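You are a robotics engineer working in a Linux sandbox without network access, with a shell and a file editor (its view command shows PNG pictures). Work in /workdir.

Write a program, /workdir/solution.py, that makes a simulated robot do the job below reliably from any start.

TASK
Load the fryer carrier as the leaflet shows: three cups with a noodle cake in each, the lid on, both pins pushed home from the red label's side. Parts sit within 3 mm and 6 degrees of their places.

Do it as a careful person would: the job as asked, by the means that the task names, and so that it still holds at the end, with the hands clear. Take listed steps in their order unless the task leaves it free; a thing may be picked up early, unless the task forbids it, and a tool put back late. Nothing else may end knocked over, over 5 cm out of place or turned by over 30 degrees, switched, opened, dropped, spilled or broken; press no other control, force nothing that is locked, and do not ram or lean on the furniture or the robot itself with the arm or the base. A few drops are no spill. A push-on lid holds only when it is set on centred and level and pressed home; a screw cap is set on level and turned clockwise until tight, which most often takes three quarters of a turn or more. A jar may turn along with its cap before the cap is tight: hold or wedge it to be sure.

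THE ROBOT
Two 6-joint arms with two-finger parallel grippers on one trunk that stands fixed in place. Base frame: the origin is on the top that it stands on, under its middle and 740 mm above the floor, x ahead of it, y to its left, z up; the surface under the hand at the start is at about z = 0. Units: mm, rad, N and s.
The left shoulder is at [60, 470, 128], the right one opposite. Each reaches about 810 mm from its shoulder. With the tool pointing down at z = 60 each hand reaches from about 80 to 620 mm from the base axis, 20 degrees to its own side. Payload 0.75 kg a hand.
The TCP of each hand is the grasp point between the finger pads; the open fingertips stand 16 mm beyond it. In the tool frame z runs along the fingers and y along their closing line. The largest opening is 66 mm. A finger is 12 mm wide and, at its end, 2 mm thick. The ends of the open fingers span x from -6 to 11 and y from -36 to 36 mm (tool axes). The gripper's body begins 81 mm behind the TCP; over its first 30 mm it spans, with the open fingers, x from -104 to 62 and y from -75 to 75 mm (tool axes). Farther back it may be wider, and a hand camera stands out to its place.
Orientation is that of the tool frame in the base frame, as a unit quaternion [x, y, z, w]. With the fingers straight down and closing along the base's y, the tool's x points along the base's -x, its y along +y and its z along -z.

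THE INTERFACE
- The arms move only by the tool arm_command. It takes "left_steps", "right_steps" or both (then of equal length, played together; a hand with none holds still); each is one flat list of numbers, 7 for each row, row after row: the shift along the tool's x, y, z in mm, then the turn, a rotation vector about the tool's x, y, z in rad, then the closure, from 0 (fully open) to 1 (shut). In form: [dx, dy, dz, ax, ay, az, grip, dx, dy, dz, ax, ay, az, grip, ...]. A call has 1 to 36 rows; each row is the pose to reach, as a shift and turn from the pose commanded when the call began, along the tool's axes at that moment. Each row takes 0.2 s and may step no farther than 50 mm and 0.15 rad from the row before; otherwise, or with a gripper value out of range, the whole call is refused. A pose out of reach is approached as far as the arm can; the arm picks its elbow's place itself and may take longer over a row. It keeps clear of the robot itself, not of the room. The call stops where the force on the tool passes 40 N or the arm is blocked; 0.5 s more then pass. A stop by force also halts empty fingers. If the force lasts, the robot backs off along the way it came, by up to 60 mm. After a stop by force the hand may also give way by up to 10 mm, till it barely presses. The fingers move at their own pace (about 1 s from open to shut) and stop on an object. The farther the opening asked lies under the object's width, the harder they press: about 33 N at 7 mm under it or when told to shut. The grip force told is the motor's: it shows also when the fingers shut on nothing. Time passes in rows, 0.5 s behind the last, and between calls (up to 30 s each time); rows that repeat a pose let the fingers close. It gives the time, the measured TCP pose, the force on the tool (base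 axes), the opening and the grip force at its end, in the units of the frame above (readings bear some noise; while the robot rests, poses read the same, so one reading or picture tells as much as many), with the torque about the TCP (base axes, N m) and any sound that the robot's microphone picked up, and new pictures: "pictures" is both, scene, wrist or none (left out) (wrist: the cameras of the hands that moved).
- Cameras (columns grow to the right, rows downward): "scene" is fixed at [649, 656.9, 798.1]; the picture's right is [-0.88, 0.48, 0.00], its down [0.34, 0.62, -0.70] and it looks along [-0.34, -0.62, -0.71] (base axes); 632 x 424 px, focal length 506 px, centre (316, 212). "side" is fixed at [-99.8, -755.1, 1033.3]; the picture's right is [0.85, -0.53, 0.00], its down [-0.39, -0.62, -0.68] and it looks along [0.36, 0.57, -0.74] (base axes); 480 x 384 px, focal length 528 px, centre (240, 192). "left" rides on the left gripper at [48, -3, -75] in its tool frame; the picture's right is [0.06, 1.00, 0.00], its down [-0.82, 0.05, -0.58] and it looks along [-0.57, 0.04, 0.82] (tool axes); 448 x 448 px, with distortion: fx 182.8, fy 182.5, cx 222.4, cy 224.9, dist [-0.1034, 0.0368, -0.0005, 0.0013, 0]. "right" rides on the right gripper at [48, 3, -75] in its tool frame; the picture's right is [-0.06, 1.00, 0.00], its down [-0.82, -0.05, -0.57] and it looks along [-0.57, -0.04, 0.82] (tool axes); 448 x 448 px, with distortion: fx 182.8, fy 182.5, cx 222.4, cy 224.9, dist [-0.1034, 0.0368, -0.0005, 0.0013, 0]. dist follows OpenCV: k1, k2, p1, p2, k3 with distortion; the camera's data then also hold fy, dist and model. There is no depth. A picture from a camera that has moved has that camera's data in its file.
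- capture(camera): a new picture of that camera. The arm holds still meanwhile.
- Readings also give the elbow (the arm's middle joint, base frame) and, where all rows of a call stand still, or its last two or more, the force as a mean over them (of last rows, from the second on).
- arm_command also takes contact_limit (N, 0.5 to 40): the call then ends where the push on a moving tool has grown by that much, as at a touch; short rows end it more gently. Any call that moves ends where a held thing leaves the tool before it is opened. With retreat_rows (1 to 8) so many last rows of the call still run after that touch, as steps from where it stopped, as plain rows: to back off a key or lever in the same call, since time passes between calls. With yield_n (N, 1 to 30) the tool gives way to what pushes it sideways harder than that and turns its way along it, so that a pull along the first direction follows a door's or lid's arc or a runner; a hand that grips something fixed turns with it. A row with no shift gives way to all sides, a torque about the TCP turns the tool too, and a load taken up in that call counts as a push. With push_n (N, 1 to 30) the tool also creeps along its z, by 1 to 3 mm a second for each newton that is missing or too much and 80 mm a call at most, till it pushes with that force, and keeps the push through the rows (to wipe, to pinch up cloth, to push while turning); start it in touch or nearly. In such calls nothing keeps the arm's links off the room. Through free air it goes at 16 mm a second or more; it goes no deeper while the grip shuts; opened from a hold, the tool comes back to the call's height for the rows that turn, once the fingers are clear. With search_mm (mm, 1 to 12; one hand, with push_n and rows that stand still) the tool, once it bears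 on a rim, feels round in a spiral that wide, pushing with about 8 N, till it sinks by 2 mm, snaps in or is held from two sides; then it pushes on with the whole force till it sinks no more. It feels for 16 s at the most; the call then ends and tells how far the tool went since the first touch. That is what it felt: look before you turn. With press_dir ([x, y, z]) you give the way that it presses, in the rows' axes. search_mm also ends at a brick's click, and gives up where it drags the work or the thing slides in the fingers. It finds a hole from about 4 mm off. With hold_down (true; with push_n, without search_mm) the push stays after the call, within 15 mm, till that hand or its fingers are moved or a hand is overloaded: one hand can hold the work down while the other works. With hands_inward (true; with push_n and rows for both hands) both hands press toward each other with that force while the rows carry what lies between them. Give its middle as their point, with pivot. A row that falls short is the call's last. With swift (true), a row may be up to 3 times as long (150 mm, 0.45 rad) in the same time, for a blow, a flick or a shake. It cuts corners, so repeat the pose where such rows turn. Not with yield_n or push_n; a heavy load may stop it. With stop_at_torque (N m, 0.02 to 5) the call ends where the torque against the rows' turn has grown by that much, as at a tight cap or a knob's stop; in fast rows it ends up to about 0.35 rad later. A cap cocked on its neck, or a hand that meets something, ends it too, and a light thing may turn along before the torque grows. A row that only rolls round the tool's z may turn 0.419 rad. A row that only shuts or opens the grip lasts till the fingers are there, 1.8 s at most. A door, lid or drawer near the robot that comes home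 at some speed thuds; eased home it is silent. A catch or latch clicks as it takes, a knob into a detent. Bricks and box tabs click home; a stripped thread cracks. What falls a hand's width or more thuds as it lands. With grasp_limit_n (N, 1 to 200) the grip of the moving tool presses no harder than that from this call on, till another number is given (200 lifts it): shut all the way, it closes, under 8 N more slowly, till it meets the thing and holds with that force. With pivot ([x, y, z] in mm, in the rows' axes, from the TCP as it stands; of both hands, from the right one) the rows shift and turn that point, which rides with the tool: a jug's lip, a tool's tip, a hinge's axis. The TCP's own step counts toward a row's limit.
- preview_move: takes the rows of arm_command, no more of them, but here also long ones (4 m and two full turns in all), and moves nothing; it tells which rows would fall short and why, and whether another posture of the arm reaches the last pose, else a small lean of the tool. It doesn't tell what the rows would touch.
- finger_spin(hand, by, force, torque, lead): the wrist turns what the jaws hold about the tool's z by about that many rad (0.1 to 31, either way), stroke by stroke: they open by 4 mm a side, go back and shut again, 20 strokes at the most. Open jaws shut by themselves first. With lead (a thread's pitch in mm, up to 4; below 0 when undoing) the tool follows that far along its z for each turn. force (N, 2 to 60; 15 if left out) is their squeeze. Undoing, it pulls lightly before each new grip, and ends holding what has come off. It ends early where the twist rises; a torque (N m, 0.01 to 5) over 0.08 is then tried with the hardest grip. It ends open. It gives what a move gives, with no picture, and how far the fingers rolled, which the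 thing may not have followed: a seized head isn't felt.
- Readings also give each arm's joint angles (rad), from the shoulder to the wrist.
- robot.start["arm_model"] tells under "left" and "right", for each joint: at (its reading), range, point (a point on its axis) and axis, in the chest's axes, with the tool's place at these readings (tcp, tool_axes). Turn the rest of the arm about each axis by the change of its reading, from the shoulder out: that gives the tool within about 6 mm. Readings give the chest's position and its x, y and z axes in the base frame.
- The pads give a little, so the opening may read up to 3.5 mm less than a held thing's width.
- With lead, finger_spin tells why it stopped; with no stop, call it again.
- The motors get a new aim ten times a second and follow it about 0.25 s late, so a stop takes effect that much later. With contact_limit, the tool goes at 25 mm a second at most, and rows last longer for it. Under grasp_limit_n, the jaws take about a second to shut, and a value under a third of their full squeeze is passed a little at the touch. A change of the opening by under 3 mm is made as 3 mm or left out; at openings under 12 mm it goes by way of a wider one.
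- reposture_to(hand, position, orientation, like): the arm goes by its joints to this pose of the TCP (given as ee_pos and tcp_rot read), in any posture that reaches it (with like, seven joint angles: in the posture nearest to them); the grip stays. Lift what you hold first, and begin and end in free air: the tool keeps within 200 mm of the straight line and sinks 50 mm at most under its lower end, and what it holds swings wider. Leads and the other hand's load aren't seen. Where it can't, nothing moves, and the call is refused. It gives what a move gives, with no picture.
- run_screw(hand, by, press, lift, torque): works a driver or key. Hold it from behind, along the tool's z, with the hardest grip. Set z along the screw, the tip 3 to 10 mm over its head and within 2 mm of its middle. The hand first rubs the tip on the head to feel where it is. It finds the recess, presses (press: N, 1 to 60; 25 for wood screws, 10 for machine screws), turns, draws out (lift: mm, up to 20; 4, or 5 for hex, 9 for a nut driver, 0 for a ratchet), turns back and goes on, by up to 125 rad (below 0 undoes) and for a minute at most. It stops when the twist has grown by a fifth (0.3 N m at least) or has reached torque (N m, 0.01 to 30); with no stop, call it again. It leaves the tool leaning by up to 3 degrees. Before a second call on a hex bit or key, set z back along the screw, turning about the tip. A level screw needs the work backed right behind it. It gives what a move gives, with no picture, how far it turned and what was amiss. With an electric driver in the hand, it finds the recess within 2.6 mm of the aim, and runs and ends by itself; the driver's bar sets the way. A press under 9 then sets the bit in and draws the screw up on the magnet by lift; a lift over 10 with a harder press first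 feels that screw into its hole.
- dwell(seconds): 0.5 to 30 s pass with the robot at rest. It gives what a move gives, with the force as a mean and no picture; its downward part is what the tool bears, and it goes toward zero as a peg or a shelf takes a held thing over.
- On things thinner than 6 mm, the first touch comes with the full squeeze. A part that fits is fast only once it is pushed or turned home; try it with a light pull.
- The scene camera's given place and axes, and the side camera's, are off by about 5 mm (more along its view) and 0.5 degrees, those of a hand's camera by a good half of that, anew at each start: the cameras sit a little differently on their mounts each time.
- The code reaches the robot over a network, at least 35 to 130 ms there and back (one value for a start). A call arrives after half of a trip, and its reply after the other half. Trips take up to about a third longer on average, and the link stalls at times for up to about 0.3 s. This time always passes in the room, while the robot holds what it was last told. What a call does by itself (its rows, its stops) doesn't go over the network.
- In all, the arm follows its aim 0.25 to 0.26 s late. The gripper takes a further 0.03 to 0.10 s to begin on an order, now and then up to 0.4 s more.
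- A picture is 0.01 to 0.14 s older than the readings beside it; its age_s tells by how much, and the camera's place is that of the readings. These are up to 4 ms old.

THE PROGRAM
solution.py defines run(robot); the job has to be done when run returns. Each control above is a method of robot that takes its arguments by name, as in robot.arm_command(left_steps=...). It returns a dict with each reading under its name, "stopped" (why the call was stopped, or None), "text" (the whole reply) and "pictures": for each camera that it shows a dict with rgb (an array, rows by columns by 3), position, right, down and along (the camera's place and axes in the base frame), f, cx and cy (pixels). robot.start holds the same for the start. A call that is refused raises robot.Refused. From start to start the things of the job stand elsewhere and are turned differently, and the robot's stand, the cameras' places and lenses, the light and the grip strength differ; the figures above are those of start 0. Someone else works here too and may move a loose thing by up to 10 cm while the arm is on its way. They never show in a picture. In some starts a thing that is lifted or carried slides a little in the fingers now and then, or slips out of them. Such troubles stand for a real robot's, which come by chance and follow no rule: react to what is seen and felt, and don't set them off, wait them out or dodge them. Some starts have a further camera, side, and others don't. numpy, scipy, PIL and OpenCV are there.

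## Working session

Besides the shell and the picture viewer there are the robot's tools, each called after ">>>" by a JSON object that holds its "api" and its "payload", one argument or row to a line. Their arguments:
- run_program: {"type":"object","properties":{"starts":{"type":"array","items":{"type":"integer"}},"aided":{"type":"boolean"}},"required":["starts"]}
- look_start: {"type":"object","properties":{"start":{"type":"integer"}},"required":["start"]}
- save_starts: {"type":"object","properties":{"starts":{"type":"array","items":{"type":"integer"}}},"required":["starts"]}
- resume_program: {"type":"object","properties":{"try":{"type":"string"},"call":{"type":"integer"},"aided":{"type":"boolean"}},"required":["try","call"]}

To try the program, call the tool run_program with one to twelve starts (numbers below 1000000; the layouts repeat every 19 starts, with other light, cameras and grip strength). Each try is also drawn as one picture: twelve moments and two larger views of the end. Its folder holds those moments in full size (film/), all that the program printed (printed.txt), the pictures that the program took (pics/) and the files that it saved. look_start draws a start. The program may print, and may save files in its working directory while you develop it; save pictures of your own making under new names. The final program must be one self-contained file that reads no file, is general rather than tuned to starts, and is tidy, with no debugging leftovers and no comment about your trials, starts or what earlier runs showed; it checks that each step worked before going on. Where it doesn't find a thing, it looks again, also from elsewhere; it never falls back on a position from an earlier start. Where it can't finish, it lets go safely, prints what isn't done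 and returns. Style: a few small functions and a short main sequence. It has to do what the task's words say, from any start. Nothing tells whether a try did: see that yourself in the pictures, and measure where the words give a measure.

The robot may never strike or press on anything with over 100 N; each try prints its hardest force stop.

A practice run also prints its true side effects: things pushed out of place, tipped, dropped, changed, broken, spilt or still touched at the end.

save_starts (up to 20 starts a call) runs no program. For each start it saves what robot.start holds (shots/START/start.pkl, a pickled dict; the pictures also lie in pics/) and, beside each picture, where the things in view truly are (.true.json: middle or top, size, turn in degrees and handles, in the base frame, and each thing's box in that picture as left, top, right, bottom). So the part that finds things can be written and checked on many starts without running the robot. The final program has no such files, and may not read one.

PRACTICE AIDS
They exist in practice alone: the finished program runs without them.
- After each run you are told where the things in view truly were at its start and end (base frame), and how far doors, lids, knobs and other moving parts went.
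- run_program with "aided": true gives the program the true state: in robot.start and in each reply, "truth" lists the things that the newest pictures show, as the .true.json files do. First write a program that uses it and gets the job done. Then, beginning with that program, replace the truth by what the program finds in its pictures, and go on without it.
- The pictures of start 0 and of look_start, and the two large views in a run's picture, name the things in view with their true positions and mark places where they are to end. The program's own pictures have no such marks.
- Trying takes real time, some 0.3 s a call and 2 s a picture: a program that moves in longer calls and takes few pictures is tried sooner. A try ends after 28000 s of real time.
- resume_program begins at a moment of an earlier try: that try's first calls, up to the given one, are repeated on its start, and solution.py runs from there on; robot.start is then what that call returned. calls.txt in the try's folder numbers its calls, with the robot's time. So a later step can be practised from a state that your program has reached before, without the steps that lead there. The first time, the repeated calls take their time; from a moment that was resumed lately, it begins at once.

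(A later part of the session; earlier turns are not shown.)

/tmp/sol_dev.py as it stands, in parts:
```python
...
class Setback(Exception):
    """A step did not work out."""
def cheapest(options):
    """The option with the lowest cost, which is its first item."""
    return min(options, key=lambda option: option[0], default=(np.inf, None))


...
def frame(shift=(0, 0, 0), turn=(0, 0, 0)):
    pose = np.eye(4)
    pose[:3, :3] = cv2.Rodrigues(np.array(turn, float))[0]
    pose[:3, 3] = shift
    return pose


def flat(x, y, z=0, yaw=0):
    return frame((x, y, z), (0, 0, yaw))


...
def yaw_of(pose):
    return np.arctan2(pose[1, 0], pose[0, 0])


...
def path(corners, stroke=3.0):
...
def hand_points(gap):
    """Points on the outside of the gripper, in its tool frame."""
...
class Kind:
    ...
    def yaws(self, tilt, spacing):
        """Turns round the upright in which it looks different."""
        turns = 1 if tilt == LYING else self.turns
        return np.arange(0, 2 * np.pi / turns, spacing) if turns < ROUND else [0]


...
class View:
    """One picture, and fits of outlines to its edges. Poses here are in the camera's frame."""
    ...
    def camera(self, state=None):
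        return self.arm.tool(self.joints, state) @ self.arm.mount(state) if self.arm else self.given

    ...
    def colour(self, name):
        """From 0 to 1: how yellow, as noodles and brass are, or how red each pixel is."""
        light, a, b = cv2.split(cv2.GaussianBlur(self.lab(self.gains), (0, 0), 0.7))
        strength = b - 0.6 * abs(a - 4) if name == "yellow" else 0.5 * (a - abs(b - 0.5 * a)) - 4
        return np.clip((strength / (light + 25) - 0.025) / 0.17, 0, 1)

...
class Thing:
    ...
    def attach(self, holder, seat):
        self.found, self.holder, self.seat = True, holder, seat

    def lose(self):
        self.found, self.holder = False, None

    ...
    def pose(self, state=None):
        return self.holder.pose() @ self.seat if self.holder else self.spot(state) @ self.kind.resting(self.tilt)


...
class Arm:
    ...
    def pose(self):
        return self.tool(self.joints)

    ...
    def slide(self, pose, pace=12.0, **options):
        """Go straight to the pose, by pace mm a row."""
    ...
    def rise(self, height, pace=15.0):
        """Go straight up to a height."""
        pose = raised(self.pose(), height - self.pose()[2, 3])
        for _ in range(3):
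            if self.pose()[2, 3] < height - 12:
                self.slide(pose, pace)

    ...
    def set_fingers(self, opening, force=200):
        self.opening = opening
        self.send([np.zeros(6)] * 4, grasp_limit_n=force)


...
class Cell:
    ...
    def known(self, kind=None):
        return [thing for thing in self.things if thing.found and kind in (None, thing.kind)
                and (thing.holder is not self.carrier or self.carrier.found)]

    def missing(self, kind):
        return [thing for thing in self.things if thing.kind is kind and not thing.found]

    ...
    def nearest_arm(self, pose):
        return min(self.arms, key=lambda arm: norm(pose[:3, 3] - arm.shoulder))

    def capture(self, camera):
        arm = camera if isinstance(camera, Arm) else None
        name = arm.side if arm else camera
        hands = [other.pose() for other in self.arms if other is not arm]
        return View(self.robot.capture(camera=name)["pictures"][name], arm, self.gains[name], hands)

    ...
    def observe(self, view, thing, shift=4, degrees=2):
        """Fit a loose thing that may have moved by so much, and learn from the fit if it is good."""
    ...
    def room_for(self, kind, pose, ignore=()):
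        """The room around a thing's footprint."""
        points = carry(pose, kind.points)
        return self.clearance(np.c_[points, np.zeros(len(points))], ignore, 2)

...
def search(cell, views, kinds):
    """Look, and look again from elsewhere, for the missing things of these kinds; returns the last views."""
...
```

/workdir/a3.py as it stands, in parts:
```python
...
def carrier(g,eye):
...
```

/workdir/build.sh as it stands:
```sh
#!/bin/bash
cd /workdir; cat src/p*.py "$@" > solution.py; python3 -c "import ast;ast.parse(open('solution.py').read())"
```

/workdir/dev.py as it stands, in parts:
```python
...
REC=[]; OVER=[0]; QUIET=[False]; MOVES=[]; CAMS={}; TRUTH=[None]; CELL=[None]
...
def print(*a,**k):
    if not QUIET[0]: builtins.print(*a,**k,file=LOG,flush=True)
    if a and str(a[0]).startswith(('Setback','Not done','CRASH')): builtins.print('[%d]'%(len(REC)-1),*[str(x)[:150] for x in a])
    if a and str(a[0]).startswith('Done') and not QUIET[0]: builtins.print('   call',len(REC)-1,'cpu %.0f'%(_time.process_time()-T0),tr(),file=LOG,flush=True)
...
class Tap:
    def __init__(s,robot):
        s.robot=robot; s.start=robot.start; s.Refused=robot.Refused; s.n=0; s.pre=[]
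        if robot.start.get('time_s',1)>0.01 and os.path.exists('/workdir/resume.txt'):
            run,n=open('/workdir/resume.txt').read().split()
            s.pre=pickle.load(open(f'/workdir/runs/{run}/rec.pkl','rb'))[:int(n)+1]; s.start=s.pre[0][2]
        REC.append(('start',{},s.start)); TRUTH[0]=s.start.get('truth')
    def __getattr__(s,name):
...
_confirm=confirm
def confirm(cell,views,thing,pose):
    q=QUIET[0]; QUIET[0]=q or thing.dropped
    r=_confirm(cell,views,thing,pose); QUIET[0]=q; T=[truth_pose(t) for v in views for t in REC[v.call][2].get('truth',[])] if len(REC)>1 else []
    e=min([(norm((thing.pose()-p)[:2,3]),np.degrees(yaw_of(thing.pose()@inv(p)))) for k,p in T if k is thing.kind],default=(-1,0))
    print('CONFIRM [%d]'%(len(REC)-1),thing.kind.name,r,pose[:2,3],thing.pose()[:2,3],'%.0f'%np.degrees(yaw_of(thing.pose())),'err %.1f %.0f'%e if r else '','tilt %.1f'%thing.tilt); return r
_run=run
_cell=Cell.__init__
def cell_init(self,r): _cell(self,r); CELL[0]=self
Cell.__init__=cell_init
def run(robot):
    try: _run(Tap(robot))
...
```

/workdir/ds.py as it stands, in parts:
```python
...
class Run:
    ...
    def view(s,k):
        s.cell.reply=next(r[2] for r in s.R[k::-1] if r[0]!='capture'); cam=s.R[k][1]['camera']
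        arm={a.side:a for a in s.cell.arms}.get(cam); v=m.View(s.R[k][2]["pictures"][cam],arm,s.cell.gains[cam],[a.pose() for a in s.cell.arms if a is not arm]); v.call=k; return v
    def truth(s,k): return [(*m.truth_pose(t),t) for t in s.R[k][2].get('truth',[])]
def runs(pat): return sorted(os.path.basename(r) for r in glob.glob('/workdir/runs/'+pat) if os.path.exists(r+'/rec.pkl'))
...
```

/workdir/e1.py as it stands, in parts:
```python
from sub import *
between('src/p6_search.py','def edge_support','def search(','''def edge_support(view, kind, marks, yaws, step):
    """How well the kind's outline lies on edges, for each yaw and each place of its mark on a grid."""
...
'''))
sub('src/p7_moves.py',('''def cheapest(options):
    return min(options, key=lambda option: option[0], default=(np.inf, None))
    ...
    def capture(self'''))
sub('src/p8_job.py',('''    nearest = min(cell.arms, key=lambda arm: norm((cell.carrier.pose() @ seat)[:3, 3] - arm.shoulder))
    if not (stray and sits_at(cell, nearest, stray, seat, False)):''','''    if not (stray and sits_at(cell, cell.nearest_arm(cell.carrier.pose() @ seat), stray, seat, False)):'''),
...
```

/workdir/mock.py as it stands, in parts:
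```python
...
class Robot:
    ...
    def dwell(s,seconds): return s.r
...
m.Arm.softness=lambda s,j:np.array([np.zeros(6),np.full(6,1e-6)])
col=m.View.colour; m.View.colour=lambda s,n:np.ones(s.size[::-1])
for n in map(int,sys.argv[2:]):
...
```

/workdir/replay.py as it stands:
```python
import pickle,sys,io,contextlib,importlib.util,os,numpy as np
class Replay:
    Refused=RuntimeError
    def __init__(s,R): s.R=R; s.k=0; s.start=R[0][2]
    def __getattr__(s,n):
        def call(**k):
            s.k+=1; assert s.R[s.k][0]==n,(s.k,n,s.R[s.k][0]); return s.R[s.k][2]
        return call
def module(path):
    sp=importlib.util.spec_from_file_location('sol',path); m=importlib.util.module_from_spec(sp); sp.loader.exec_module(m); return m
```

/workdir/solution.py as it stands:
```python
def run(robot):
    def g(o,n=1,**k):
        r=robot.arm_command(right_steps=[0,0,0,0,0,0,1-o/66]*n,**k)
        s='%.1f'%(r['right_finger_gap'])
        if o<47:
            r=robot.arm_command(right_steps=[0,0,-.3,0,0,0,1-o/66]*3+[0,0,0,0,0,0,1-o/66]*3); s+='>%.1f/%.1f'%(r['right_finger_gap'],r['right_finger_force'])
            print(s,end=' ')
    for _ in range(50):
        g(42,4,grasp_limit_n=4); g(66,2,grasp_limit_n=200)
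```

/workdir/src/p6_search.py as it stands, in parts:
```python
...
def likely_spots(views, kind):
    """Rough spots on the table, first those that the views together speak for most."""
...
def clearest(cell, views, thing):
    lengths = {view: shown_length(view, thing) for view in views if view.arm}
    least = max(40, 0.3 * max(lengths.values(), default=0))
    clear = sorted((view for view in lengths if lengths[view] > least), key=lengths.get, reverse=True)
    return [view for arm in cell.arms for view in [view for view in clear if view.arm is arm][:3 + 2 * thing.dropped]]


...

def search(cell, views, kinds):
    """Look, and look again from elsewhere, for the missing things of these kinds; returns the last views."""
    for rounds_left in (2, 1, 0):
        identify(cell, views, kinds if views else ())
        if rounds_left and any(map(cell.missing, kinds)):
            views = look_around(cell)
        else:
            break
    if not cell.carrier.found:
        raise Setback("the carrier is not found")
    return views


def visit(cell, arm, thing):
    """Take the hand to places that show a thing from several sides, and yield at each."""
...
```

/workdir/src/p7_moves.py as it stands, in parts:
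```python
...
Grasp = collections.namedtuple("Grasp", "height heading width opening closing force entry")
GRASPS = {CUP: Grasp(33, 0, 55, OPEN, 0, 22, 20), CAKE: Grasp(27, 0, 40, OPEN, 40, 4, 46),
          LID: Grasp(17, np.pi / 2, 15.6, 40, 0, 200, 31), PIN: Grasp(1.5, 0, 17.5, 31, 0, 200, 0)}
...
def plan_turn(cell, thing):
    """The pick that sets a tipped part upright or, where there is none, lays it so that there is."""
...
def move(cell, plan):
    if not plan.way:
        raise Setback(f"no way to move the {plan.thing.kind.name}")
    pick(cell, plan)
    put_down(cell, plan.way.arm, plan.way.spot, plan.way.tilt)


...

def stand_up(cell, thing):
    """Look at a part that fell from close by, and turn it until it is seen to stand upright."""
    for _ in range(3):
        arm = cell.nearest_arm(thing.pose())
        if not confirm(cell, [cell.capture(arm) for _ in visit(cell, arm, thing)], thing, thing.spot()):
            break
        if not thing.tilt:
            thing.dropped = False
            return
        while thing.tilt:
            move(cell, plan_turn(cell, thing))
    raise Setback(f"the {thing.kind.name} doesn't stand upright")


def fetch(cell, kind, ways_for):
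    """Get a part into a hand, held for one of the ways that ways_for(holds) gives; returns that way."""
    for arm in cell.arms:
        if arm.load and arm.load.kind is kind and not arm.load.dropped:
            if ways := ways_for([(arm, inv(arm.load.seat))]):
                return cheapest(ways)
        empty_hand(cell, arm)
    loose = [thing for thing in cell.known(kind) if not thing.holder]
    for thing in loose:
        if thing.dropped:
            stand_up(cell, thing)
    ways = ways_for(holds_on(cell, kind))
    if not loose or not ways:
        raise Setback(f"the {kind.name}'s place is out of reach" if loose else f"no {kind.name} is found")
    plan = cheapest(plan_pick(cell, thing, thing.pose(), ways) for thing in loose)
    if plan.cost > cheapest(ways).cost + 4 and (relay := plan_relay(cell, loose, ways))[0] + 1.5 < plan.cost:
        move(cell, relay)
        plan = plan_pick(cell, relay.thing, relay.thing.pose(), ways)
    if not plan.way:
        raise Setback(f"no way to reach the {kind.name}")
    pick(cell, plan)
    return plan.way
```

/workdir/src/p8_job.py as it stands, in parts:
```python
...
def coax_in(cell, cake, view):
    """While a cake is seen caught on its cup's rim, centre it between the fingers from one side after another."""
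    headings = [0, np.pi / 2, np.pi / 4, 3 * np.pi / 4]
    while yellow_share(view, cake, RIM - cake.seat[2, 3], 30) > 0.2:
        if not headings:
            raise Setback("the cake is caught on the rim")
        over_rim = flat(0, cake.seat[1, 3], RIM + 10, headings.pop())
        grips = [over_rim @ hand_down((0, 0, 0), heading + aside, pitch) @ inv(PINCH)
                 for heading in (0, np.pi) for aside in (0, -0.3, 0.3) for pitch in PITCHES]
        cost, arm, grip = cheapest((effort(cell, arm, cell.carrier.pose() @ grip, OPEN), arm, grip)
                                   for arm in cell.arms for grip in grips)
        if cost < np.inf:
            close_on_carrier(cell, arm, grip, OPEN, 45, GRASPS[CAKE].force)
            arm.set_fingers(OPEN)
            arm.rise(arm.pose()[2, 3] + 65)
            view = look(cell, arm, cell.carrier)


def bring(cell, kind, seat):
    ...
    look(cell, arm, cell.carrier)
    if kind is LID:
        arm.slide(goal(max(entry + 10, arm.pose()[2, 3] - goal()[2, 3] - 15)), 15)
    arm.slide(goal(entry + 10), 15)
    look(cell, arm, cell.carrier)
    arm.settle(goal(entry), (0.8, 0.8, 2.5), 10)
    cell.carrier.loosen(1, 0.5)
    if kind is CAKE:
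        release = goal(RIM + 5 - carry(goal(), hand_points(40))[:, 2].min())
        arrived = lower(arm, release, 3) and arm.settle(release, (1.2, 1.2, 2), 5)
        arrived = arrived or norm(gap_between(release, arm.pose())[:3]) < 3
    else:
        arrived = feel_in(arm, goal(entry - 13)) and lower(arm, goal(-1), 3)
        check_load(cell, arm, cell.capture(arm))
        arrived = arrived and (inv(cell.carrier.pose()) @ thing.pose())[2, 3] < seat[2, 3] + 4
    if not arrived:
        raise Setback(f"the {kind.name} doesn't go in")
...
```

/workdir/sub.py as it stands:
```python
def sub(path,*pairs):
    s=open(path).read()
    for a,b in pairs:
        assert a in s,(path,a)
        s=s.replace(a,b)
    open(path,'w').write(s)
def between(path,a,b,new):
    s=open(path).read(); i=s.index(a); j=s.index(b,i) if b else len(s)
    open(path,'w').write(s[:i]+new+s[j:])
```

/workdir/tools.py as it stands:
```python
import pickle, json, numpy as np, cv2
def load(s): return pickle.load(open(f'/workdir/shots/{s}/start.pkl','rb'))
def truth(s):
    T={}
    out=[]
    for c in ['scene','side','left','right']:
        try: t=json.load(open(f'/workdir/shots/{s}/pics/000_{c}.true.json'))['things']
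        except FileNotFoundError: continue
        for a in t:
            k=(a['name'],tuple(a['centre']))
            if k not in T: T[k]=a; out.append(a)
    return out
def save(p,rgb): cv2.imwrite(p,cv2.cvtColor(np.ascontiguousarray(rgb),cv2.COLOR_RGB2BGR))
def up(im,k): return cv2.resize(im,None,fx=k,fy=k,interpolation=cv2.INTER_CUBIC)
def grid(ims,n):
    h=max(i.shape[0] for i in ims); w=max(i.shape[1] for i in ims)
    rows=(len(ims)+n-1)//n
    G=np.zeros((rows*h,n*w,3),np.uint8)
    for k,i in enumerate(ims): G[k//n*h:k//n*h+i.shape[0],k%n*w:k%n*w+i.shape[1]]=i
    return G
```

```bash
cd /workdir && python3 - <<'E'
from sub import *
sub('src/p7_moves.py',('CAKE: Grasp(27, 0, 40, OPEN, 40, 4, 46)','CAKE: Grasp(27, 0, 42, OPEN, 42, 4, 46)'))
sub('src/p8_job.py',('OPEN, 45, GRASPS[CAKE].force','OPEN, 46, GRASPS[CAKE].force'),('hand_points(40)','hand_points(42)'))
sub('mock.py',("col=m.View.colour;","m.yellow_share=lambda v,c,*a:0 if a and rng.random()>5*rate else 1\ncol=m.View.colour;"))
sub('dev.py',("        REC.append(('start',{},s.start))","        if os.path.exists('/workdir/restart.txt'): s.start=pickle.load(open('/workdir/shots/%s/start.pkl'%open('/workdir/restart.txt').read().strip(),'rb'))\n        REC.append(('start',{},s.start))"),
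("_run=run\n","""_run=run
if os.path.exists('/workdir/restart.txt'):
    _ready=get_ready
    def get_ready(cell): cell.reply=cell.robot.dwell(seconds=.5); _ready(cell)
"""))
E
./build.sh dev.py && timeout 550 python3 mock.py 0 0; cat > stop.py <<'E'
_bring=bring
def bring(cell,kind,seat):
    if kind is LID: raise KeyError('stop')
    return _bring(cell,kind,seat)
E
cat > off.py <<'E'
OFFS=[(4.5,0),(0,4.5),(-3.3,3.3)]
_bring0=bring
def bring(cell,kind,seat):
    return _bring0(cell,kind,flat(*OFFS.pop(0))@seat if kind is CAKE and OFFS else seat)
E
echo 86 > restart.txt; ./build.sh dev.py off.py stop.py
```

```text
0 calls 373 32s DONE 
```

>>> {"api": "resume_program", "payload": {
  "try": "017_start86",
  "call": 166,
  "aided": true
}}

```text
start 86: the program ran to its end; ended at 1357 s after 577 calls; force stops 2, the hardest at 54 N; side effects: none; picture: runs/026_start86/film.png
truly, at the start (base frame, mm): fryer carrier middle [350.0, 48.0, 43.0], turned -88.0 degrees; perforated steel cup middle [425.0, 314.0, 23.0], turned -74.0 degrees; small noodle cake middle [246.0, -173.0, 22.0], turned -97.0 degrees; perforated steel cup middle [539.0, 281.0, 23.0], turned 0.0 degrees; small noodle cake middle [302.0, -255.0, 22.0], turned -57.0 degrees; perforated steel cup middle [331.0, 247.0, 23.0], turned -12.0 degrees; small noodle cake middle [375.0, -189.0, 22.0], turned -17.0 degrees; carrier lid middle [242.0, 452.0, 16.0], turned 47.0 degrees; brass locking pin middle [195.0, 228.0, 9.0], turned 100.0 degrees; brass locking pin middle [171.0, 84.0, 9.0], turned 137.0 degrees; white cake dish middle [306.0, -218.0, 8.0], turned -97.0 degrees; leaflet middle [598.0, -235.0, 133.0], turned -87.0 degrees
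truly, at the end (base frame, mm): fryer carrier middle [347.0, 57.0, 43.0], turned -88.0 degrees; perforated steel cup middle [273.0, 53.0, 31.0], turned -121.0 degrees; small noodle cake middle [367.0, 151.0, 25.0], turned -17.0 degrees; perforated steel cup middle [367.0, 151.0, 27.0], turned -17.0 degrees; small noodle cake middle [302.0, -255.0, 22.0], turned -57.0 degrees; perforated steel cup middle [270.0, 123.0, 31.0], turned 20.0 degrees; small noodle cake middle [375.0, -189.0, 22.0], turned -17.0 degrees; carrier lid middle [242.0, 452.0, 16.0], turned 47.0 degrees; brass locking pin middle [195.0, 228.0, 9.0], turned 100.0 degrees; brass locking pin middle [171.0, 84.0, 9.0], turned 137.0 degrees; white cake dish middle [306.0, -218.0, 8.0], turned -97.0 degrees; leaflet middle [598.0, -235.0, 133.0], turned -87.0 degrees
[144] Setback: the cup is not where it was
[223] Setback: the cup is not where it was
[301] Setback: the cup is not where it was
[380] Setback: the cup is not where it was
[460] Setback: the cup is not where it was
[554] Setback: the left arm stopped in row 3 (left hand): the force on the tool passed its limit at 40 N (the readings are from after the stop); the commanded pose i
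[573] Setback: the cup is not where it was
[576] Not done: cup 3, cake 1, cake 2, cake 3, lid, pin 1, pin 2
```

```bash
cd /workdir && grep -E "CONFIRM|PICK|Done|Setback|is_i|meas cup" runs/026_start86/log.txt | grep -v "False" | cut -c1-170 | head -70
```

```text
CONFIRM [39] carrier True [277.3  53.6] [277.6  41.6] 2 err 4.3 -0 tilt 0.0
CONFIRM [39] leaflet True [ 600. -236.] [ 593.1 -241.7] 3 err 8.4 0 tilt 0.0
CONFIRM [62] dish True [ 296.  -225.5] [ 303.4 -221.1] 173 err 4.1 180 tilt 0.0
CONFIRM [62] lid True [246.4 443.8] [246.7 450.2] 136 err 5.1 -1 tilt 0.0
CONFIRM [62] cake True [ 372. -196.] [ 373.2 -192.8] 0 err 4.2 0 tilt 0.0
CONFIRM [62] cake True [ 296. -260.] [ 298.7 -258.3] 0 err 4.7 0 tilt 0.0
CONFIRM [62] cup True [ 368. -196.] [ 371.3 -173.7] 0 err 177.8 0 tilt 0.0
CONFIRM [62] pin True [212. 228.] [214.9 227.9] -170 err 4.4 -0 tilt 0.0
CONFIRM [62] pin True [184.  96.] [183.8  94.7] -134 err 2.1 -1 tilt 0.0
Done: finding the parts
  fit 135 [137] meas cup 0.64 len 273 moved [ 0.4 -0.8 -1.8] [ 0.1  1.1 -0. ] at [278.2 -26.8   5.8]
Done: cup 1
  fit 137 [140] meas cup 0.70 len 284 moved [-1.4 -0.2 -1.8] [ 0.6  0.2 -0. ] at [274.7  41.9   5.8]
Done: cup 2
PICK [140] cup right cost 4.1 [ 371.4 -175.6   47.1] pitch 0.45 [ 0.6  0.3  1.9  0.6  0.7 -1.4]
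Setback: the cup is not where it was
CONFIRM [147] cup True [148. 552.] [138.9 546.8] 0 err 454.1 0 tilt 0.0
PICK [220] cup left cost 5.4 [140.3 548.2  43.1] pitch 0.05 [-0.8 -0.7  2.8 -0.   1.   0.1]
Setback: the cup is not where it was
CONFIRM [262] cup True [ 372. -224.] [ 371.1 -180.8] 0 err 183.8 0 tilt 0.0
PICK [298] cup right cost 4.3 [ 370.5 -178.8   47.1] pitch 0.45 [ 0.9  0.5  1.5 -0.3  1.4  2.3]
Setback: the cup is not where it was
CONFIRM [341] cup True [ 360. -152.] [ 366.4 -172.8] 0 err 174.5 0 tilt 0.0
PICK [377] cup right cost 4.4 [ 367.4 -176.5   46.6] pitch 0.62 [ 0.5  0.3  1.9  0.8  0.9 -1.9]
Setback: the cup is not where it was
CONFIRM [383] cup True [-156.  -28.] [-158.7  -27.1] 0 err 435.7 0 tilt 0.0
PICK [456] cup left cost 1.8 [-158.7  -27.1   43.3] pitch 0.25 [ 2.   0.6  1.3 -0.1  1.   0.6]
Setback: the cup is not where it was
CONFIRM [498] cup True [ 292. -108.] [286.8 -53. ] 0 err 31.5 0 tilt 0.0
PICK [534] cup left cost 5.1 [286.8 -52.9  43.3] pitch 0.25 [ 1.1  0.7  1.2  0.   1.  -0.1]
  fit 258 [545] meas cup 0.68 len 149 moved [ 0.5 -1.7  1.9] [-0.1 -0.2 -0. ] at [280.  -44.4   1.9]
  fit 259 [545] meas cup 0.66 len 148 moved [ 0.1 -0.2  2.9] [-1.7 -0.8 -0. ] at [279.7 -42.9   2.9]
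  fit 260 [549] meas cup 0.56 len 627 moved [-0.2  0.5  0.7] [1.  0.8 0. ] at [273.3 112.2 124.8]
  fit 261 [549] meas cup 0.63 len 783 moved [-9.  13.5 10.3] [-0.4  0.5  0.4] at [264.5 125.2 134.4]
  fit 263 [551] meas cup 0.35 len 607 moved [-1.8 -0.6  5.9] [-0.4  1.  -0.2] at [272.  102.6  49.4]
  fit 264 [551] meas cup 0.52 len 383 moved [-15.9  26.1  28.3] [25.2 14.9  0.4] at [257.8 129.2  71.7]
Setback: the left arm stopped in row 3 (left hand): the force on the tool passed its limit at 40 N (the readings are from after the stop); the commanded pose is now the m
CONFIRM [559] cake True [ 368. -212.] [ 373.4 -195.5] 0 err 6.7 0 tilt 0.0
  fit 268 [562] meas cup 0.55 len 214 moved [ 0.3  0.7 12.9] [-0.2 -0.4  0. ] at [370.3 151.4  41.3]
  fit 269 [562] meas cup 0.59 len 211 moved [ 0.9  5.6 10.8] [15.4 -3.7  0.4] at [370.9 156.3  39.2]
PICK [569] cup left cost 1.5 [371.  148.3  43.1] pitch 0.05 [ 0.8  0.4  1.7  0.   1.1 -0.2]
Setback: the cup is not where it was
CONFIRM [576] cup True [364. 144.] [364.2 144.2] 0 err 7.3 0 tilt 0.0
```

```bash
cd /workdir && cat > cf.py <<'E'
import glob,re,sys,numpy as np,collections
D=collections.defaultdict(list)
for f in sorted(glob.glob('runs/'+sys.argv[1]+'/log.txt')+glob.glob('runs/026*/log.txt')):
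    fits=[]
    for l in open(f):
        m=re.match(r'\s+fit \d+ \[(\d+)\] obse (\w+) (\S+) len (\d+) moved \[(.*?)\]',l)
        if m: fits.append((m.group(2),float(m.group(3)),int(m.group(4)),np.linalg.norm(np.array(m.group(5).split(),float)[:2])))
        elif l.startswith('CONFIRM'):
            w=l.split(); k=w[2]; F=[x[1:] for x in fits if x[0]==k]; fits=[]
            if w[3]=='True' and F:
                err=float(re.search(r'err (\S+)',l).group(1)); F=np.array(F)
                D[k,err<20].append((F[:,0]@F[:,1]/F[:,1].sum(),F[:,0].max(),len(F),F[:,1].sum(),f[5:-8]))
        elif not l.startswith('  fit'): fits=[]
for (k,ok),v in sorted(D.items()):
    v.sort(); print(k,ok,len(v),'median %.2f'%v[len(v)//2][0],' '.join('%.2f/%.2f/%d/%d'%x[:4] for x in (v[:7] if ok else v[::-1][:9])))
E
python3 cf.py '01[3-7]*'
```

```text
cake True 88 median 0.78 0.75/0.78/5/271 0.76/0.76/2/93 0.76/0.79/4/287 0.77/0.78/6/284 0.77/0.79/6/363 0.77/0.79/6/311 0.77/0.79/6/313
carrier True 35 median 0.68 0.64/0.66/5/4910 0.64/0.66/5/4931 0.65/0.69/4/4656 0.66/0.73/6/6019 0.66/0.73/6/5976 0.66/0.73/6/6237 0.66/0.71/4/4463
cup False 7 median 0.54 0.63/0.63/1/84 0.62/0.62/1/189 0.54/0.54/1/127 0.54/0.66/5/514 0.50/0.56/4/1048 0.49/0.58/5/1135 0.49/0.57/6/1384
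cup True 93 median 0.68 0.50/0.50/1/421 0.51/0.51/1/409 0.53/0.58/5/1132 0.54/0.56/4/1046 0.55/0.60/5/1113 0.60/0.61/2/722 0.62/0.63/3/1109
dish True 29 median 0.78 0.76/0.78/3/1133 0.77/0.78/6/1858 0.77/0.78/6/1790 0.77/0.78/6/1860 0.77/0.79/5/1574 0.77/0.79/6/1793 0.77/0.79/6/1787
leaflet True 32 median 0.74 0.69/0.74/2/806 0.70/0.70/4/1935 0.70/0.74/2/809 0.71/0.74/5/1606 0.71/0.73/5/1610 0.72/0.74/4/1578 0.73/0.74/3/1205
lid True 31 median 0.60 0.53/0.60/3/1864 0.55/0.59/4/2441 0.55/0.60/4/2428 0.55/0.60/4/2447 0.57/0.61/5/3287 0.58/0.66/4/2650 0.58/0.65/4/2568
pin False 6 median 0.63 0.77/0.77/1/122 0.72/0.72/1/185 0.63/0.63/1/82 0.57/0.57/1/51 0.56/0.56/1/156 0.50/0.54/4/415
pin True 58 median 0.71 0.55/0.55/1/185 0.60/0.65/6/582 0.62/0.68/6/581 0.66/0.76/6/674 0.66/0.76/6/673 0.66/0.71/6/738 0.67/0.70/5/587
```

```bash
cd /workdir && cat >> cf.py <<'E'
for k in ('cup','pin'):
    print(k,'true',[('%.2f'%x[0],x[2],x[4]) for x in D[k,True][:12]]); print(k,'false',[('%.2f'%x[0],x[2],x[4]) for x in D[k,False]])
E
python3 cf.py '01[3-7]*' | tail -4; grep -hE "CONFIRM.*pin True" runs/01[3-7]*/log.txt | awk '{for(i=1;i<=NF;i++) if($i=="err" && ($(i+1)>20||$(i+1)<0)) print}'
```

```text
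cup true [('0.50', 1, '026_start86'), ('0.51', 1, '016_start80'), ('0.53', 5, '016_start80'), ('0.54', 4, '016_start80'), ('0.55', 5, '016_start80'), ('0.60', 2, '014_start73'), ('0.62', 3, '015_start79'), ('0.63', 3, '016_start82'), ('0.63', 3, '015_start79'), ('0.63', 3, '016_start79'), ('0.63', 3, '016_start79'), ('0.64', 5, '017_start88')]
cup false [('0.49', 6, '026_start86'), ('0.49', 5, '026_start86'), ('0.50', 4, '026_start86'), ('0.54', 5, '026_start86'), ('0.54', 1, '016_start80'), ('0.62', 1, '026_start86'), ('0.63', 1, '026_start86')]
pin true [('0.55', 1, '014_start73'), ('0.60', 6, '015_start79'), ('0.62', 6, '016_start79'), ('0.66', 6, '015_start79'), ('0.66', 6, '016_start79'), ('0.66', 6, '015_start82'), ('0.67', 5, '017_start88'), ('0.67', 6, '016_start82'), ('0.67', 6, '016_start78'), ('0.67', 4, '014_start58'), ('0.67', 4, '016_start83'), ('0.68', 6, '015_start78')]
pin false [('0.50', 4, '014_start73'), ('0.56', 1, '014_start73'), ('0.57', 1, '016_start78'), ('0.63', 1, '016_start78'), ('0.72', 1, '014_start58'), ('0.77', 1, '016_start77')]
CONFIRM [386] pin True [216.  24.] [214.4  23.7] 175 err 28.2 180
CONFIRM [465] pin True [ 28. 320.] [ 22.9 331.9] 28 err 95.0 29
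CONFIRM [618] pin True [ 88. 224.] [ 65.  211.9] -79 err 33.6 -78
CONFIRM [290] pin True [ 28. 104.] [ 28.4 103.7] -114 err 30.5 178
CONFIRM [632] pin True [ 164. -604.] [ 160.9 -603.4] -116 err 364.3 154
CONFIRM [639] pin True [-188.   52.] [-176.2   57.4] 59 err 555.8 -126
```

```bash
cd /workdir && python3 - <<'E'
from sub import *
between('src/p6_search.py','def confirm(cell','def search(cell','''def is_bare(cell, thing, spot):
    """Whether the thing could be at the spot without being inside another."""
    together = cell.known(CAKE if thing.kind is DISH else DISH)
    return cell.room_for(thing.kind, spot, [thing, *together]) > -10


def confirm(cell, views, thing, spot):
    """Take the thing to be near the spot if the hands' clearest views agree; True if they leave no doubt.

    One that fell may be tipped.
    """
    before, options = copy.deepcopy(vars(cell.belief)), []
    in_dish = any((abs((inv(dish.pose()) @ spot)[:2, 3]) < (122, 92)).all() for dish in cell.known(DISH))
    spot = flat(*spot[:2, 3], DISH_FLOOR * in_dish, yaw_of(spot))
    thing.put(spot, 0, 0)
    views = clearest(cell, views, thing)
    tipped = [(tilt, yaw) for tilt in (LYING, np.pi) * thing.dropped for yaw in thing.kind.yaws(tilt, np.pi / 6)]
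    for tilt, yaw in [(0, 0), *tipped]:
        thing.put(spot @ flat(0, 0, 0, yaw), 8 + thing.kind.radius / 20, 12 if tilt else 5, tilt)
        fits = [cell.observe(view, thing, 2, 1) for view in views]
        if sum(map(bool, fits)) > 0.4 * len(fits) and is_bare(cell, thing, thing.spot()):
            on_edges, length = sum(fit.score * fit.length for fit in fits), sum(fit.length for fit in fits)
            options.append((0.55 * length - on_edges, tilt, on_edges > GOOD * length + 40, dict(vars(cell.belief))))
        vars(cell.belief).update(copy.deepcopy(before))
    if not options:
        thing.lose()
        return False
    _, thing.tilt, sure, learnt = cheapest(options)
    vars(cell.belief).update(learnt)
    return sure


def examine(cell, thing):
    """Make sure of a thing from close by."""
    arm = cell.nearest_arm(thing.pose())
    if not confirm(cell, [cell.capture(arm) for _ in visit(cell, arm, thing)], thing, thing.spot()):
        thing.lose()


def identify(cell, views, kinds):
    """Find the missing things of these kinds in the views."""
    for kind in filter(cell.missing, kinds):
        spots, spare_tries = likely_spots(views, kind), 4
        for thing in cell.missing(kind):
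            while spare_tries and not thing.found and (spot := next(spots, None)) is not None:
                if is_bare(cell, thing, spot):
                    if not confirm(cell, views, thing, spot) and thing.found:
                        examine(cell, thing)
                    spare_tries -= not thing.found


''')
between('src/p7_moves.py','def stand_up(cell','def fetch(cell','''def stand_up(cell, thing):
    """Turn a part that fell until it is seen to stand upright."""
    for _ in range(4):
        examine(cell, thing)
        if not thing.found:
            break
        if not thing.tilt:
            thing.dropped = False
            return
        move(cell, plan_turn(cell, thing))
    raise Setback(f"the {thing.kind.name} doesn't stand upright")


''')
sub('dev.py',("thing.kind.name,r,pose[:2,3]","thing.kind.name,thing.found,'sure' if r else '',pose[:2,3]"),("%e if r else ''","%e if thing.found else ''"))
E
./build.sh dev.py; mv restart.txt restart.off; cat id4.py; timeout 560 python3 id4.py '015_start7[69]' 2>&1 | tail
```

```text
from ds import *
import time,itertools
for name in runs(sys.argv[1]):
    r=Run(name,False); cell=r.cell; t0=time.time()
    for arm in cell.arms: m.find_fingers(cell,arm,m.View(r.R[0][2]['pictures'][arm.side],arm))
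    n=next(i for i,k in enumerate(r.caps) if r.R[k][1]['camera']=='scene'); n+=1+(r.R[r.caps[n+1]][1]['camera']=='side')
    views=[r.view(k) for k in r.caps[:n]]
    T=[]
    for v in views:
        for k,p,t in r.truth(v.call):
            if all(k is not k2 or norm((p-p2)[:2,3])>5 for k2,p2 in T): T.append((k,p))
    rej=[]; c0=m._confirm
    def conf(cell,views,thing,pose):
        ok=c0(cell,views,thing,pose)
        if not ok: rej.append('%s@%d,%d'%(thing.kind.name,*pose[:2,3]))
        return ok
    m.confirm=conf
    m.identify(cell,views,(m.CARRIER,m.LEAFLET))
    if cell.carrier.found:
        for k in r.caps[n:n+10]: cell.observe(r.view(k),cell.carrier,1,.5)
    m.identify(cell,views,(m.LEAFLET,m.DISH)+m.PARTS)
    o=[]
    for t in cell.things:
        if not t.found: o.append(t.kind.name.upper()+'-MISSING'); continue
        e=min([(norm((t.pose()-q)[:2,3]),abs(np.degrees((m.yaw_of(t.pose()@inv(q))+np.pi/t.kind.turns)%(2*np.pi/t.kind.turns)-np.pi/t.kind.turns))*(t.kind.turns<5)) for k,q in T if k is t.kind],default=(-1,0))
        o.append('%s %d/%d%s'%(t.kind.name[:3],*e,'!!!@%d,%d'%tuple(t.pose()[:2,3]) if e[0]>15 or e[1]>12 else ''))
    print(name,'%.0fs'%(time.time()-t0),' '.join(o),rej,flush=True)
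015_start76 37s car 2/0 lea 2/0 lid 2/0 dis 3/0 cak 1/0 cak 1/0 cak 2/0 cup 1/0 cup 3/0 cup 1/0 pin 2/1 pin 1/1 []
015_start79 39s car 1/0 lea 2/0 lid 2/0 dis 1/0 cak 1/0 cak 2/0 cak 1/0 cup 2/0 cup 0/0 cup 1/0 pin 1/0 pin 2/2 []
```

```bash
cd /workdir && mv restart.off restart.txt; ./build.sh dev.py off.py stop.py
```

```text
(no output)
```

>>> {"api": "resume_program", "payload": {
  "try": "017_start86",
  "call": 166,
  "aided": true
}}

```text
start 86: the program ran to its end; ended at 747 s after 232 calls; force stops 0; side effects: none; picture: runs/027_start86/film.png
truly, at the start (base frame, mm): fryer carrier middle [350.0, 48.0, 43.0], turned -88.0 degrees; perforated steel cup middle [425.0, 314.0, 23.0], turned -74.0 degrees; small noodle cake middle [246.0, -173.0, 22.0], turned -97.0 degrees; perforated steel cup middle [539.0, 281.0, 23.0], turned 0.0 degrees; small noodle cake middle [302.0, -255.0, 22.0], turned -57.0 degrees; perforated steel cup middle [331.0, 247.0, 23.0], turned -12.0 degrees; small noodle cake middle [375.0, -189.0, 22.0], turned -17.0 degrees; carrier lid middle [242.0, 452.0, 16.0], turned 47.0 degrees; brass locking pin middle [195.0, 228.0, 9.0], turned 100.0 degrees; brass locking pin middle [171.0, 84.0, 9.0], turned 137.0 degrees; white cake dish middle [306.0, -218.0, 8.0], turned -97.0 degrees; leaflet middle [598.0, -235.0, 133.0], turned -87.0 degrees
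truly, at the end (base frame, mm): fryer carrier middle [350.0, 48.0, 43.0], turned -88.0 degrees; perforated steel cup middle [276.0, 44.0, 31.0], turned -120.0 degrees; small noodle cake middle [277.0, -26.0, 61.0], turned -49.0 degrees; perforated steel cup middle [277.0, -23.0, 31.0], turned -47.0 degrees; small noodle cake middle [270.0, 112.0, 30.0], turned -34.0 degrees; perforated steel cup middle [272.0, 112.0, 31.0], turned 14.0 degrees; small noodle cake middle [273.0, 43.0, 63.0], turned -31.0 degrees; carrier lid middle [242.0, 452.0, 16.0], turned 47.0 degrees; brass locking pin middle [195.0, 228.0, 9.0], turned 100.0 degrees; brass locking pin middle [171.0, 84.0, 9.0], turned 137.0 degrees; white cake dish middle [306.0, -218.0, 8.0], turned -97.0 degrees; leaflet middle [598.0, -235.0, 133.0], turned -87.0 degrees
[232] CRASH KeyError: 'stop'
```

```bash
cd /workdir && grep -E "CONFIRM.*True|PICK|Done|Setback|yellow|ENTRY|fingers|load " runs/027_start86/log.txt | cut -c1-150 | head -70; grep -B3 "yellow 2" runs/027_start86/log.txt | grep fit | cut -c1-40
```

```text
CONFIRM [39] carrier True sure [277.3  53.6] [277.2  43.8] 1 err 2.3 -1 tilt 0.0
CONFIRM [39] leaflet True sure [ 600. -236.] [ 593.7 -239.4] 3 err 6.1 0 tilt 0.0
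CONFIRM [62] dish True sure [ 296.  -225.5] [ 303.2 -220.7] 173 err 3.8 180 tilt 0.0
CONFIRM [62] lid True sure [246.4 443.8] [247.  450.2] 136 err 5.3 -1 tilt 0.0
CONFIRM [62] cake True sure [ 372. -192.] [ 372.8 -192.7] 0 err 4.3 0 tilt 0.0
CONFIRM [62] cake True sure [ 296. -260.] [ 298.3 -257.8] 0 err 4.7 0 tilt 0.0
CONFIRM [62] pin True sure [184.  96.] [184.   95.4] -134 err 1.7 -1 tilt 0.0
CONFIRM [62] pin True sure [212. 232.] [215.4 228.3] -170 err 4.5 -0 tilt 0.0
Done: finding the parts
Done: cup 1
Done: cup 2
Done: cup 3
  yellow 0 0.99
  yellow 2 0.04
Done: cake 1
PICK [145] cake right cost 3.6 [ 372.6 -192.8   41.3] pitch 0.25 [ 0.7  0.2  2.   0.   0.7 -0.1]
  yellow 0 0.96
  load [156] cake ref [0.1 0.  0. ] [ 0.  0. -0.]
  yellow 0 0.97
  load [160] cake  [-0.1  0.  -0.2] [ 0.1 -0.  -0. ]
  yellow 0 0.96
  load [162] cake  [-0.1  0.  -0.3] [ 0. -0. -0.]
  ENTRY a cake right 0.25 -4.8 -2.4 -5.1 -3.1 0.7 -0.1 -0.5 0.0
  yellow 0 0.98
  yellow 2 0.03
Done: cake 2
PICK [183] cake right cost 4.1 [ 296.9 -259.7   41.1] pitch 0.45 [ 0.7 -0.1  2.5  0.1  0.3 -0.2]
  yellow 0 0.97
  load [194] cake ref [-0.6  0.  -0.1] [-0.1 -0.2  0. ]
  yellow 0 0.95
  load [198] cake  [-0.4  0.  -0.7] [-0.1 -0.1  0. ]
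  yellow 0 0.96
  load [200] cake  [-0.2  0.  -0.4] [-0.  -0.1 -0. ]
  ENTRY a cake right 0.44 -4.2 1.3 -4.9 1.2 -0.6 0.3 -2.7 1.0
  yellow 0 1.00
  yellow 2 0.27
  yellow 2 0.01
Done: cake 3
  fit 117 [145] obse carrier 0.77 len 99
  fit 128 [183] obse carrier 0.74 len 17
  fit 139 [213] obse carrier 0.71 len 98
  fit 142 [232] obse carrier 0.74 len 12
```

```bash
cd /workdir && cat rv.py ds.py | head -60; cat > yv.py <<'E'
from ds import *
import cv2
r=Run(sys.argv[1]); ims=[]
for k in map(int,sys.argv[2:]):
    v=r.view(k); im=v.picture['rgb'].copy(); y=np.uint8(v.colour('yellow')*255)
    ims.append(np.vstack([im[:340],cv2.merge([y]*3)[:340]]))
cv2.imwrite('/workdir/v/r.png',np.hstack(ims)[:,:,::-1])
E
mv restart.txt restart.off; python3 yv.py 027_start86 145 183 213 232
```

```text
import sys,pickle,numpy as np,cv2
from tools import *
def rec(run): return pickle.load(open(f'/workdir/runs/{run}/rec.pkl','rb'))
if __name__=='__main__':
    R=rec(sys.argv[1]); ims=[]
    for k in sys.argv[2:]:
        n,a,r=R[int(k)]
        for c,p in r['pictures'].items():
            im=p['rgb'].copy()
            if c in('left','right'): im=up(im[90:340,80:370],1.6)
            cv2.putText(im,f'{k} {c}',(4,16),0,.5,(255,255,0),1); ims.append(im)
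    save('v/r.png',grid(ims,3))
import sys,glob,os,pickle; os.environ['OMP_NUM_THREADS']=os.environ['OPENBLAS_NUM_THREADS']='1'
from replay import *; from rv import rec; from tools import *
from numpy.linalg import inv,norm
os.makedirs('/tmp/w',exist_ok=True); os.chdir('/tmp/w'); m=module('/workdir/solution.py'); m.QUIET[0]=True
np.set_printoptions(precision=1,suppress=True,linewidth=200)
class Run:
    def __init__(s,name,calibrated=True):
        s.R=R=rec(name); s.name=name
        class Rb: start=R[0][2]
        s.cell=m.Cell(Rb); s.moves,s.cams,st=pickle.load(open(f'/workdir/runs/{name}/moves.pkl','rb'))
        if calibrated: s.cell.belief.state[:42]=st[:42]
        s.caps=[k for k,r in enumerate(R) if r[0]=='capture']
    def view(s,k):
        s.cell.reply=next(r[2] for r in s.R[k::-1] if r[0]!='capture'); cam=s.R[k][1]['camera']
        arm={a.side:a for a in s.cell.arms}.get(cam); v=m.View(s.R[k][2]["pictures"][cam],arm,s.cell.gains[cam],[a.pose() for a in s.cell.arms if a is not arm]); v.call=k; return v
    def truth(s,k): return [(*m.truth_pose(t),t) for t in s.R[k][2].get('truth',[])]
def runs(pat): return sorted(os.path.basename(r) for r in glob.glob('/workdir/runs/'+pat) if os.path.exists(r+'/rec.pkl'))
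def draw(v,pose,outline,im=None,k=1,col=(255,0,255)):
    im=up(v.picture['rgb'],k).copy() if im is None else im; X=m.carry(pose,outline[:,:3])
    for u in v.project(X[v.shows(X)]): cv2.circle(im,tuple(int(x) for x in np.round(u*k+(k-1)/2)),1 if k>1 else 0,col,-1)
    return im
```

View /workdir/v/r.png

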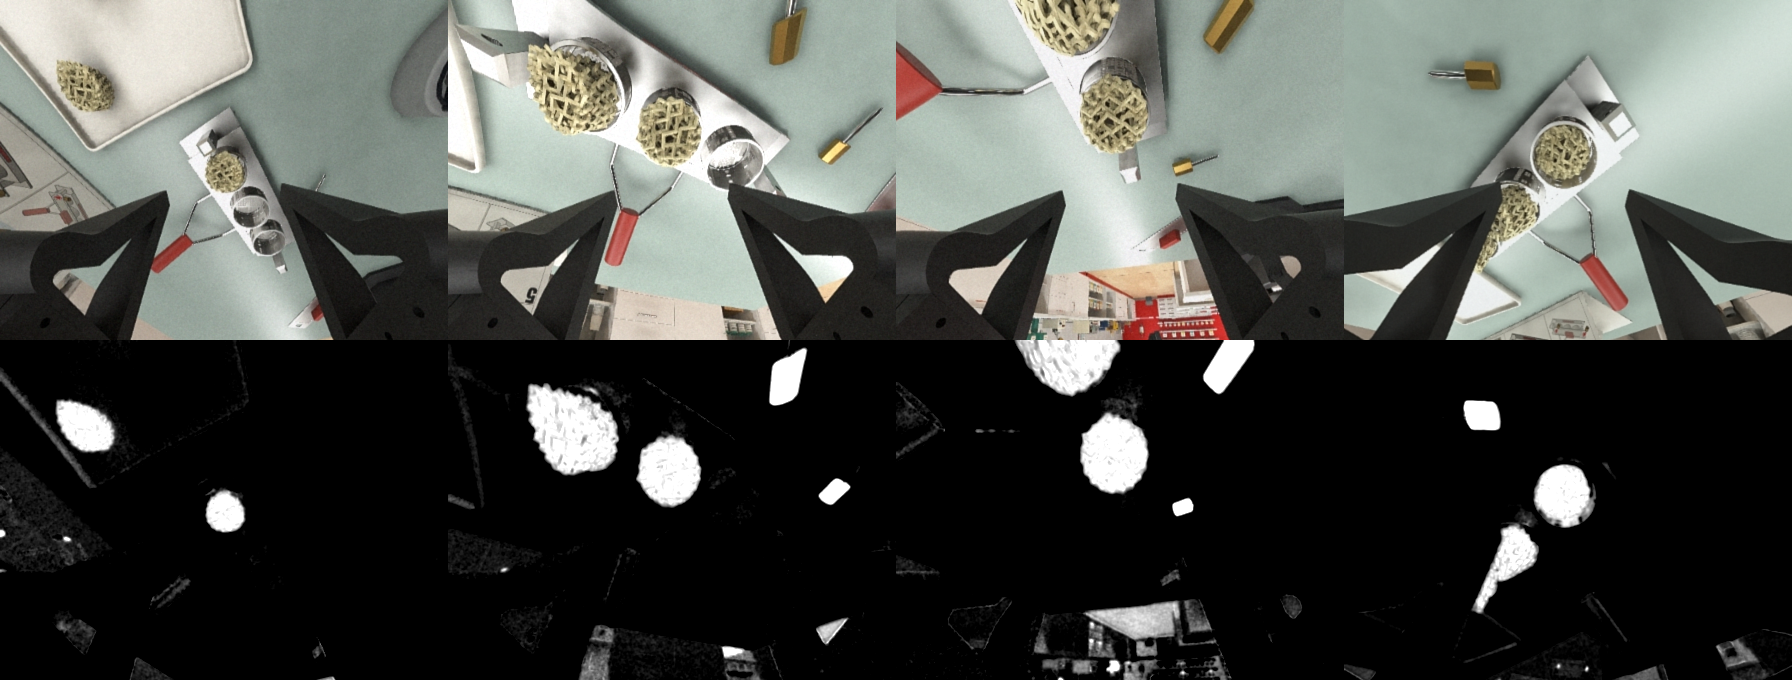

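```bash
cd /workdir && cat > ys.py <<'E'
from ds import *
import re
for name in runs(sys.argv[1]):
    r=Run(name); L=open(f'/workdir/runs/{name}/log.txt').read()
    for k in r.caps:
        if not re.search(r'\[%d\] obse carrier 0.[6-9]'%k,L) or k<39: continue
        T=r.truth(k); C=[p for kk,p,t in T if kk is m.CARRIER]
        cakes=[(p,t) for kk,p,t in T if kk is m.CAKE and C and abs((inv(C[0])@p)[0,3])<10 and t['centre'][2]<70]
        if not cakes: continue
        v=r.view(k)
        if v.arm.gap<60 or any(kk is m.LID and p[2,3]>20 for kk,p,t in T): continue
        r.cell.carrier.put(C[0],6,2); r.cell.observe(v,r.cell.carrier); r.cell.observe(v,r.cell.carrier)
        for p,t in cakes:
            y=min(m.WELLS,key=lambda y:abs(y-(inv(C[0])@p)[1,3])); th=r.cell.things[4]; th.attach(r.cell.carrier,m.flat(0,y,11.1))
            e=(inv(th.pose())@v.camera())[:3,3]-(0,0,42.5)
            print(name,k,'z',t['centre'][2],'view %d dist %d'%(np.degrees(np.arccos(e[2]/norm(e))),norm(e)),' '.join('%.2f'%m._ys(v,th,42.5,rad) for rad in (24,25,26,27,28,30)))
            th.lose()
E
python3 ys.py 027_start86 | sort -k4,4n -k6,6n
```

```text
027_start86 232 z 30.0 view 16 dist 154 0.51 0.33 0.16 0.02 0.00 0.01
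027_start86 53 z 61.0 view 8 dist 226 0.65 0.50 0.40 0.35 0.31 0.15
027_start86 62 z 61.0 view 9 dist 179 0.68 0.57 0.43 0.36 0.31 0.14
027_start86 55 z 61.0 view 10 dist 178 0.59 0.51 0.41 0.36 0.31 0.23
027_start86 58 z 61.0 view 17 dist 183 0.53 0.43 0.38 0.34 0.32 0.30
027_start86 137 z 61.0 view 19 dist 237 0.68 0.55 0.40 0.28 0.14 0.03
027_start86 145 z 61.0 view 19 dist 240 0.69 0.57 0.41 0.26 0.16 0.03
027_start86 183 z 61.0 view 24 dist 166 0.54 0.47 0.42 0.38 0.35 0.32
027_start86 213 z 61.0 view 25 dist 155 0.00 0.00 0.00 0.00 0.00 0.00
027_start86 43 z 61.0 view 27 dist 188 0.51 0.44 0.38 0.34 0.31 0.28
027_start86 46 z 61.0 view 30 dist 191 0.38 0.22 0.11 0.07 0.07 0.04
027_start86 140 z 61.0 view 32 dist 255 0.47 0.38 0.33 0.30 0.29 0.26
027_start86 41 z 61.0 view 32 dist 257 0.46 0.38 0.33 0.31 0.28 0.26
027_start86 60 z 61.0 view 39 dist 200 0.70 0.60 0.50 0.44 0.40 0.32
027_start86 50 z 61.0 view 40 dist 222 0.46 0.40 0.33 0.33 0.31 0.27
027_start86 142 z 61.0 view 43 dist 295 0.50 0.40 0.35 0.31 0.29 0.27
027_start86 218 z 61.0 view 43 dist 244 0.00 0.00 0.00 0.00 0.00 0.00
027_start86 232 z 61.0 view 48 dist 224 0.00 0.00 0.00 0.00 0.00 0.00
027_start86 220 z 61.0 view 55 dist 207 0.00 0.00 0.00 0.00 0.00 0.00
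027_start86 48 z 61.0 view 58 dist 278 0.51 0.41 0.34 0.31 0.29 0.28
027_start86 213 z 63.0 view 10 dist 142 0.00 0.00 0.00 0.00 0.00 0.00
027_start86 218 z 63.0 view 12 dist 182 0.62 0.51 0.40 0.36 0.33 0.29
027_start86 220 z 63.0 view 21 dist 126 0.69 0.60 0.54 0.48 0.40 0.37
027_start86 183 z 63.0 view 22 dist 164 0.92 0.78 0.58 0.40 0.22 0.03
027_start86 213 z 63.0 view 29 dist 160 0.96 0.88 0.73 0.54 0.40 0.27
027_start86 218 z 63.0 view 29 dist 204 0.42 0.36 0.28 0.22 0.15 0.11
027_start86 232 z 63.0 view 34 dist 180 0.48 0.42 0.35 0.28 0.26 0.23
027_start86 220 z 63.0 view 41 dist 157 0.57 0.47 0.44 0.38 0.35 0.30
```

```bash
cd /workdir && python3 - <<'E'
from sub import *
sub('src/p8_job.py',('RIM - cake.seat[2, 3], 30) > 0.2','RIM - cake.seat[2, 3], 27) > 0.16'))
E
cat > drop.py <<'E'
_pick1=pick; DROPS=[]; DR=[]
def pick(cell,plan):
    _pick1(cell,plan); arm=plan.way.arm
    if not DR:
        DR.append(np.random.default_rng(int(abs(sum(cell.robot.start['left_ee_pos']))*10))); DROPS.extend([CUP,CAKE]+[[LID],[PIN]][DR[0].integers(2)])
    if plan.thing.kind in DROPS:
        DROPS.remove(plan.thing.kind); g=DR[0]; h=g.uniform(90,150); tilt=g.uniform(.3,.9)*(plan.thing.kind is not LID)
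        arm.rise(h); pose=arm.pose(); keep=arm.opening
        try: arm.slide(pose@frame(turn=(0,-tilt,0)))
        except Setback: pass
        arm.set_fingers(OPEN); arm.set_fingers(keep); arm.slide(pose); cell.robot.capture(camera='scene')
        print('Setback: TEST DROP',plan.thing.kind.name,'h %d tilt %.1f'%(h,tilt),[(t['name'][-4:],t['centre'],t['tilt']) for t in TRUTH[0] if t['tilt']>5])
E
./build.sh dev.py drop.py && timeout 550 python3 mock.py 0 0; ls *.txt
```

```text
[75] CRASH TypeError: 'NoneType' object is not iterable
0 calls 75 3s FAIL /workdir/solution.py", line 1464, in set_in
    view = view or sits_at(cell, *bring(cell, kind, seat), seat, True)
                                  ~~~~~^^^^^^^^^^^^^^^^^^
  File "/workdir/solution.py", line 1429, in bring
    arm = fetch(cell, kind, functools.partial(ways_to, cell, Thing(Belief(), kind), lowest)).arm
          ~~~~~^^^^^^^^^^^^^^^^^^^^^^^^^^^^^^^^^^^^^^^^^^^^^^^^^^^^^^^^^^^^^^^^^^^^^^^^^^^^^
  File "/workdir/solution.py", line 1352, in fetch
    pick(cell, plan)
    ~~~~^^^^^^^^^^^^
  File "/workdir/solution.py", line 1889, in pick
    print('Setback: TEST DROP',plan.thing.kind.name,'h %d tilt %.1f'%(h,tilt),[(t['name'][-4:],t['centre'],t['tilt']) for t in TRUTH[0] if t['tilt']>5])
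                                                                                                                               ~~~~~^^^
TypeError: 'NoneType' object is not iterable

rss 101

o1.txt
o2.txt
```

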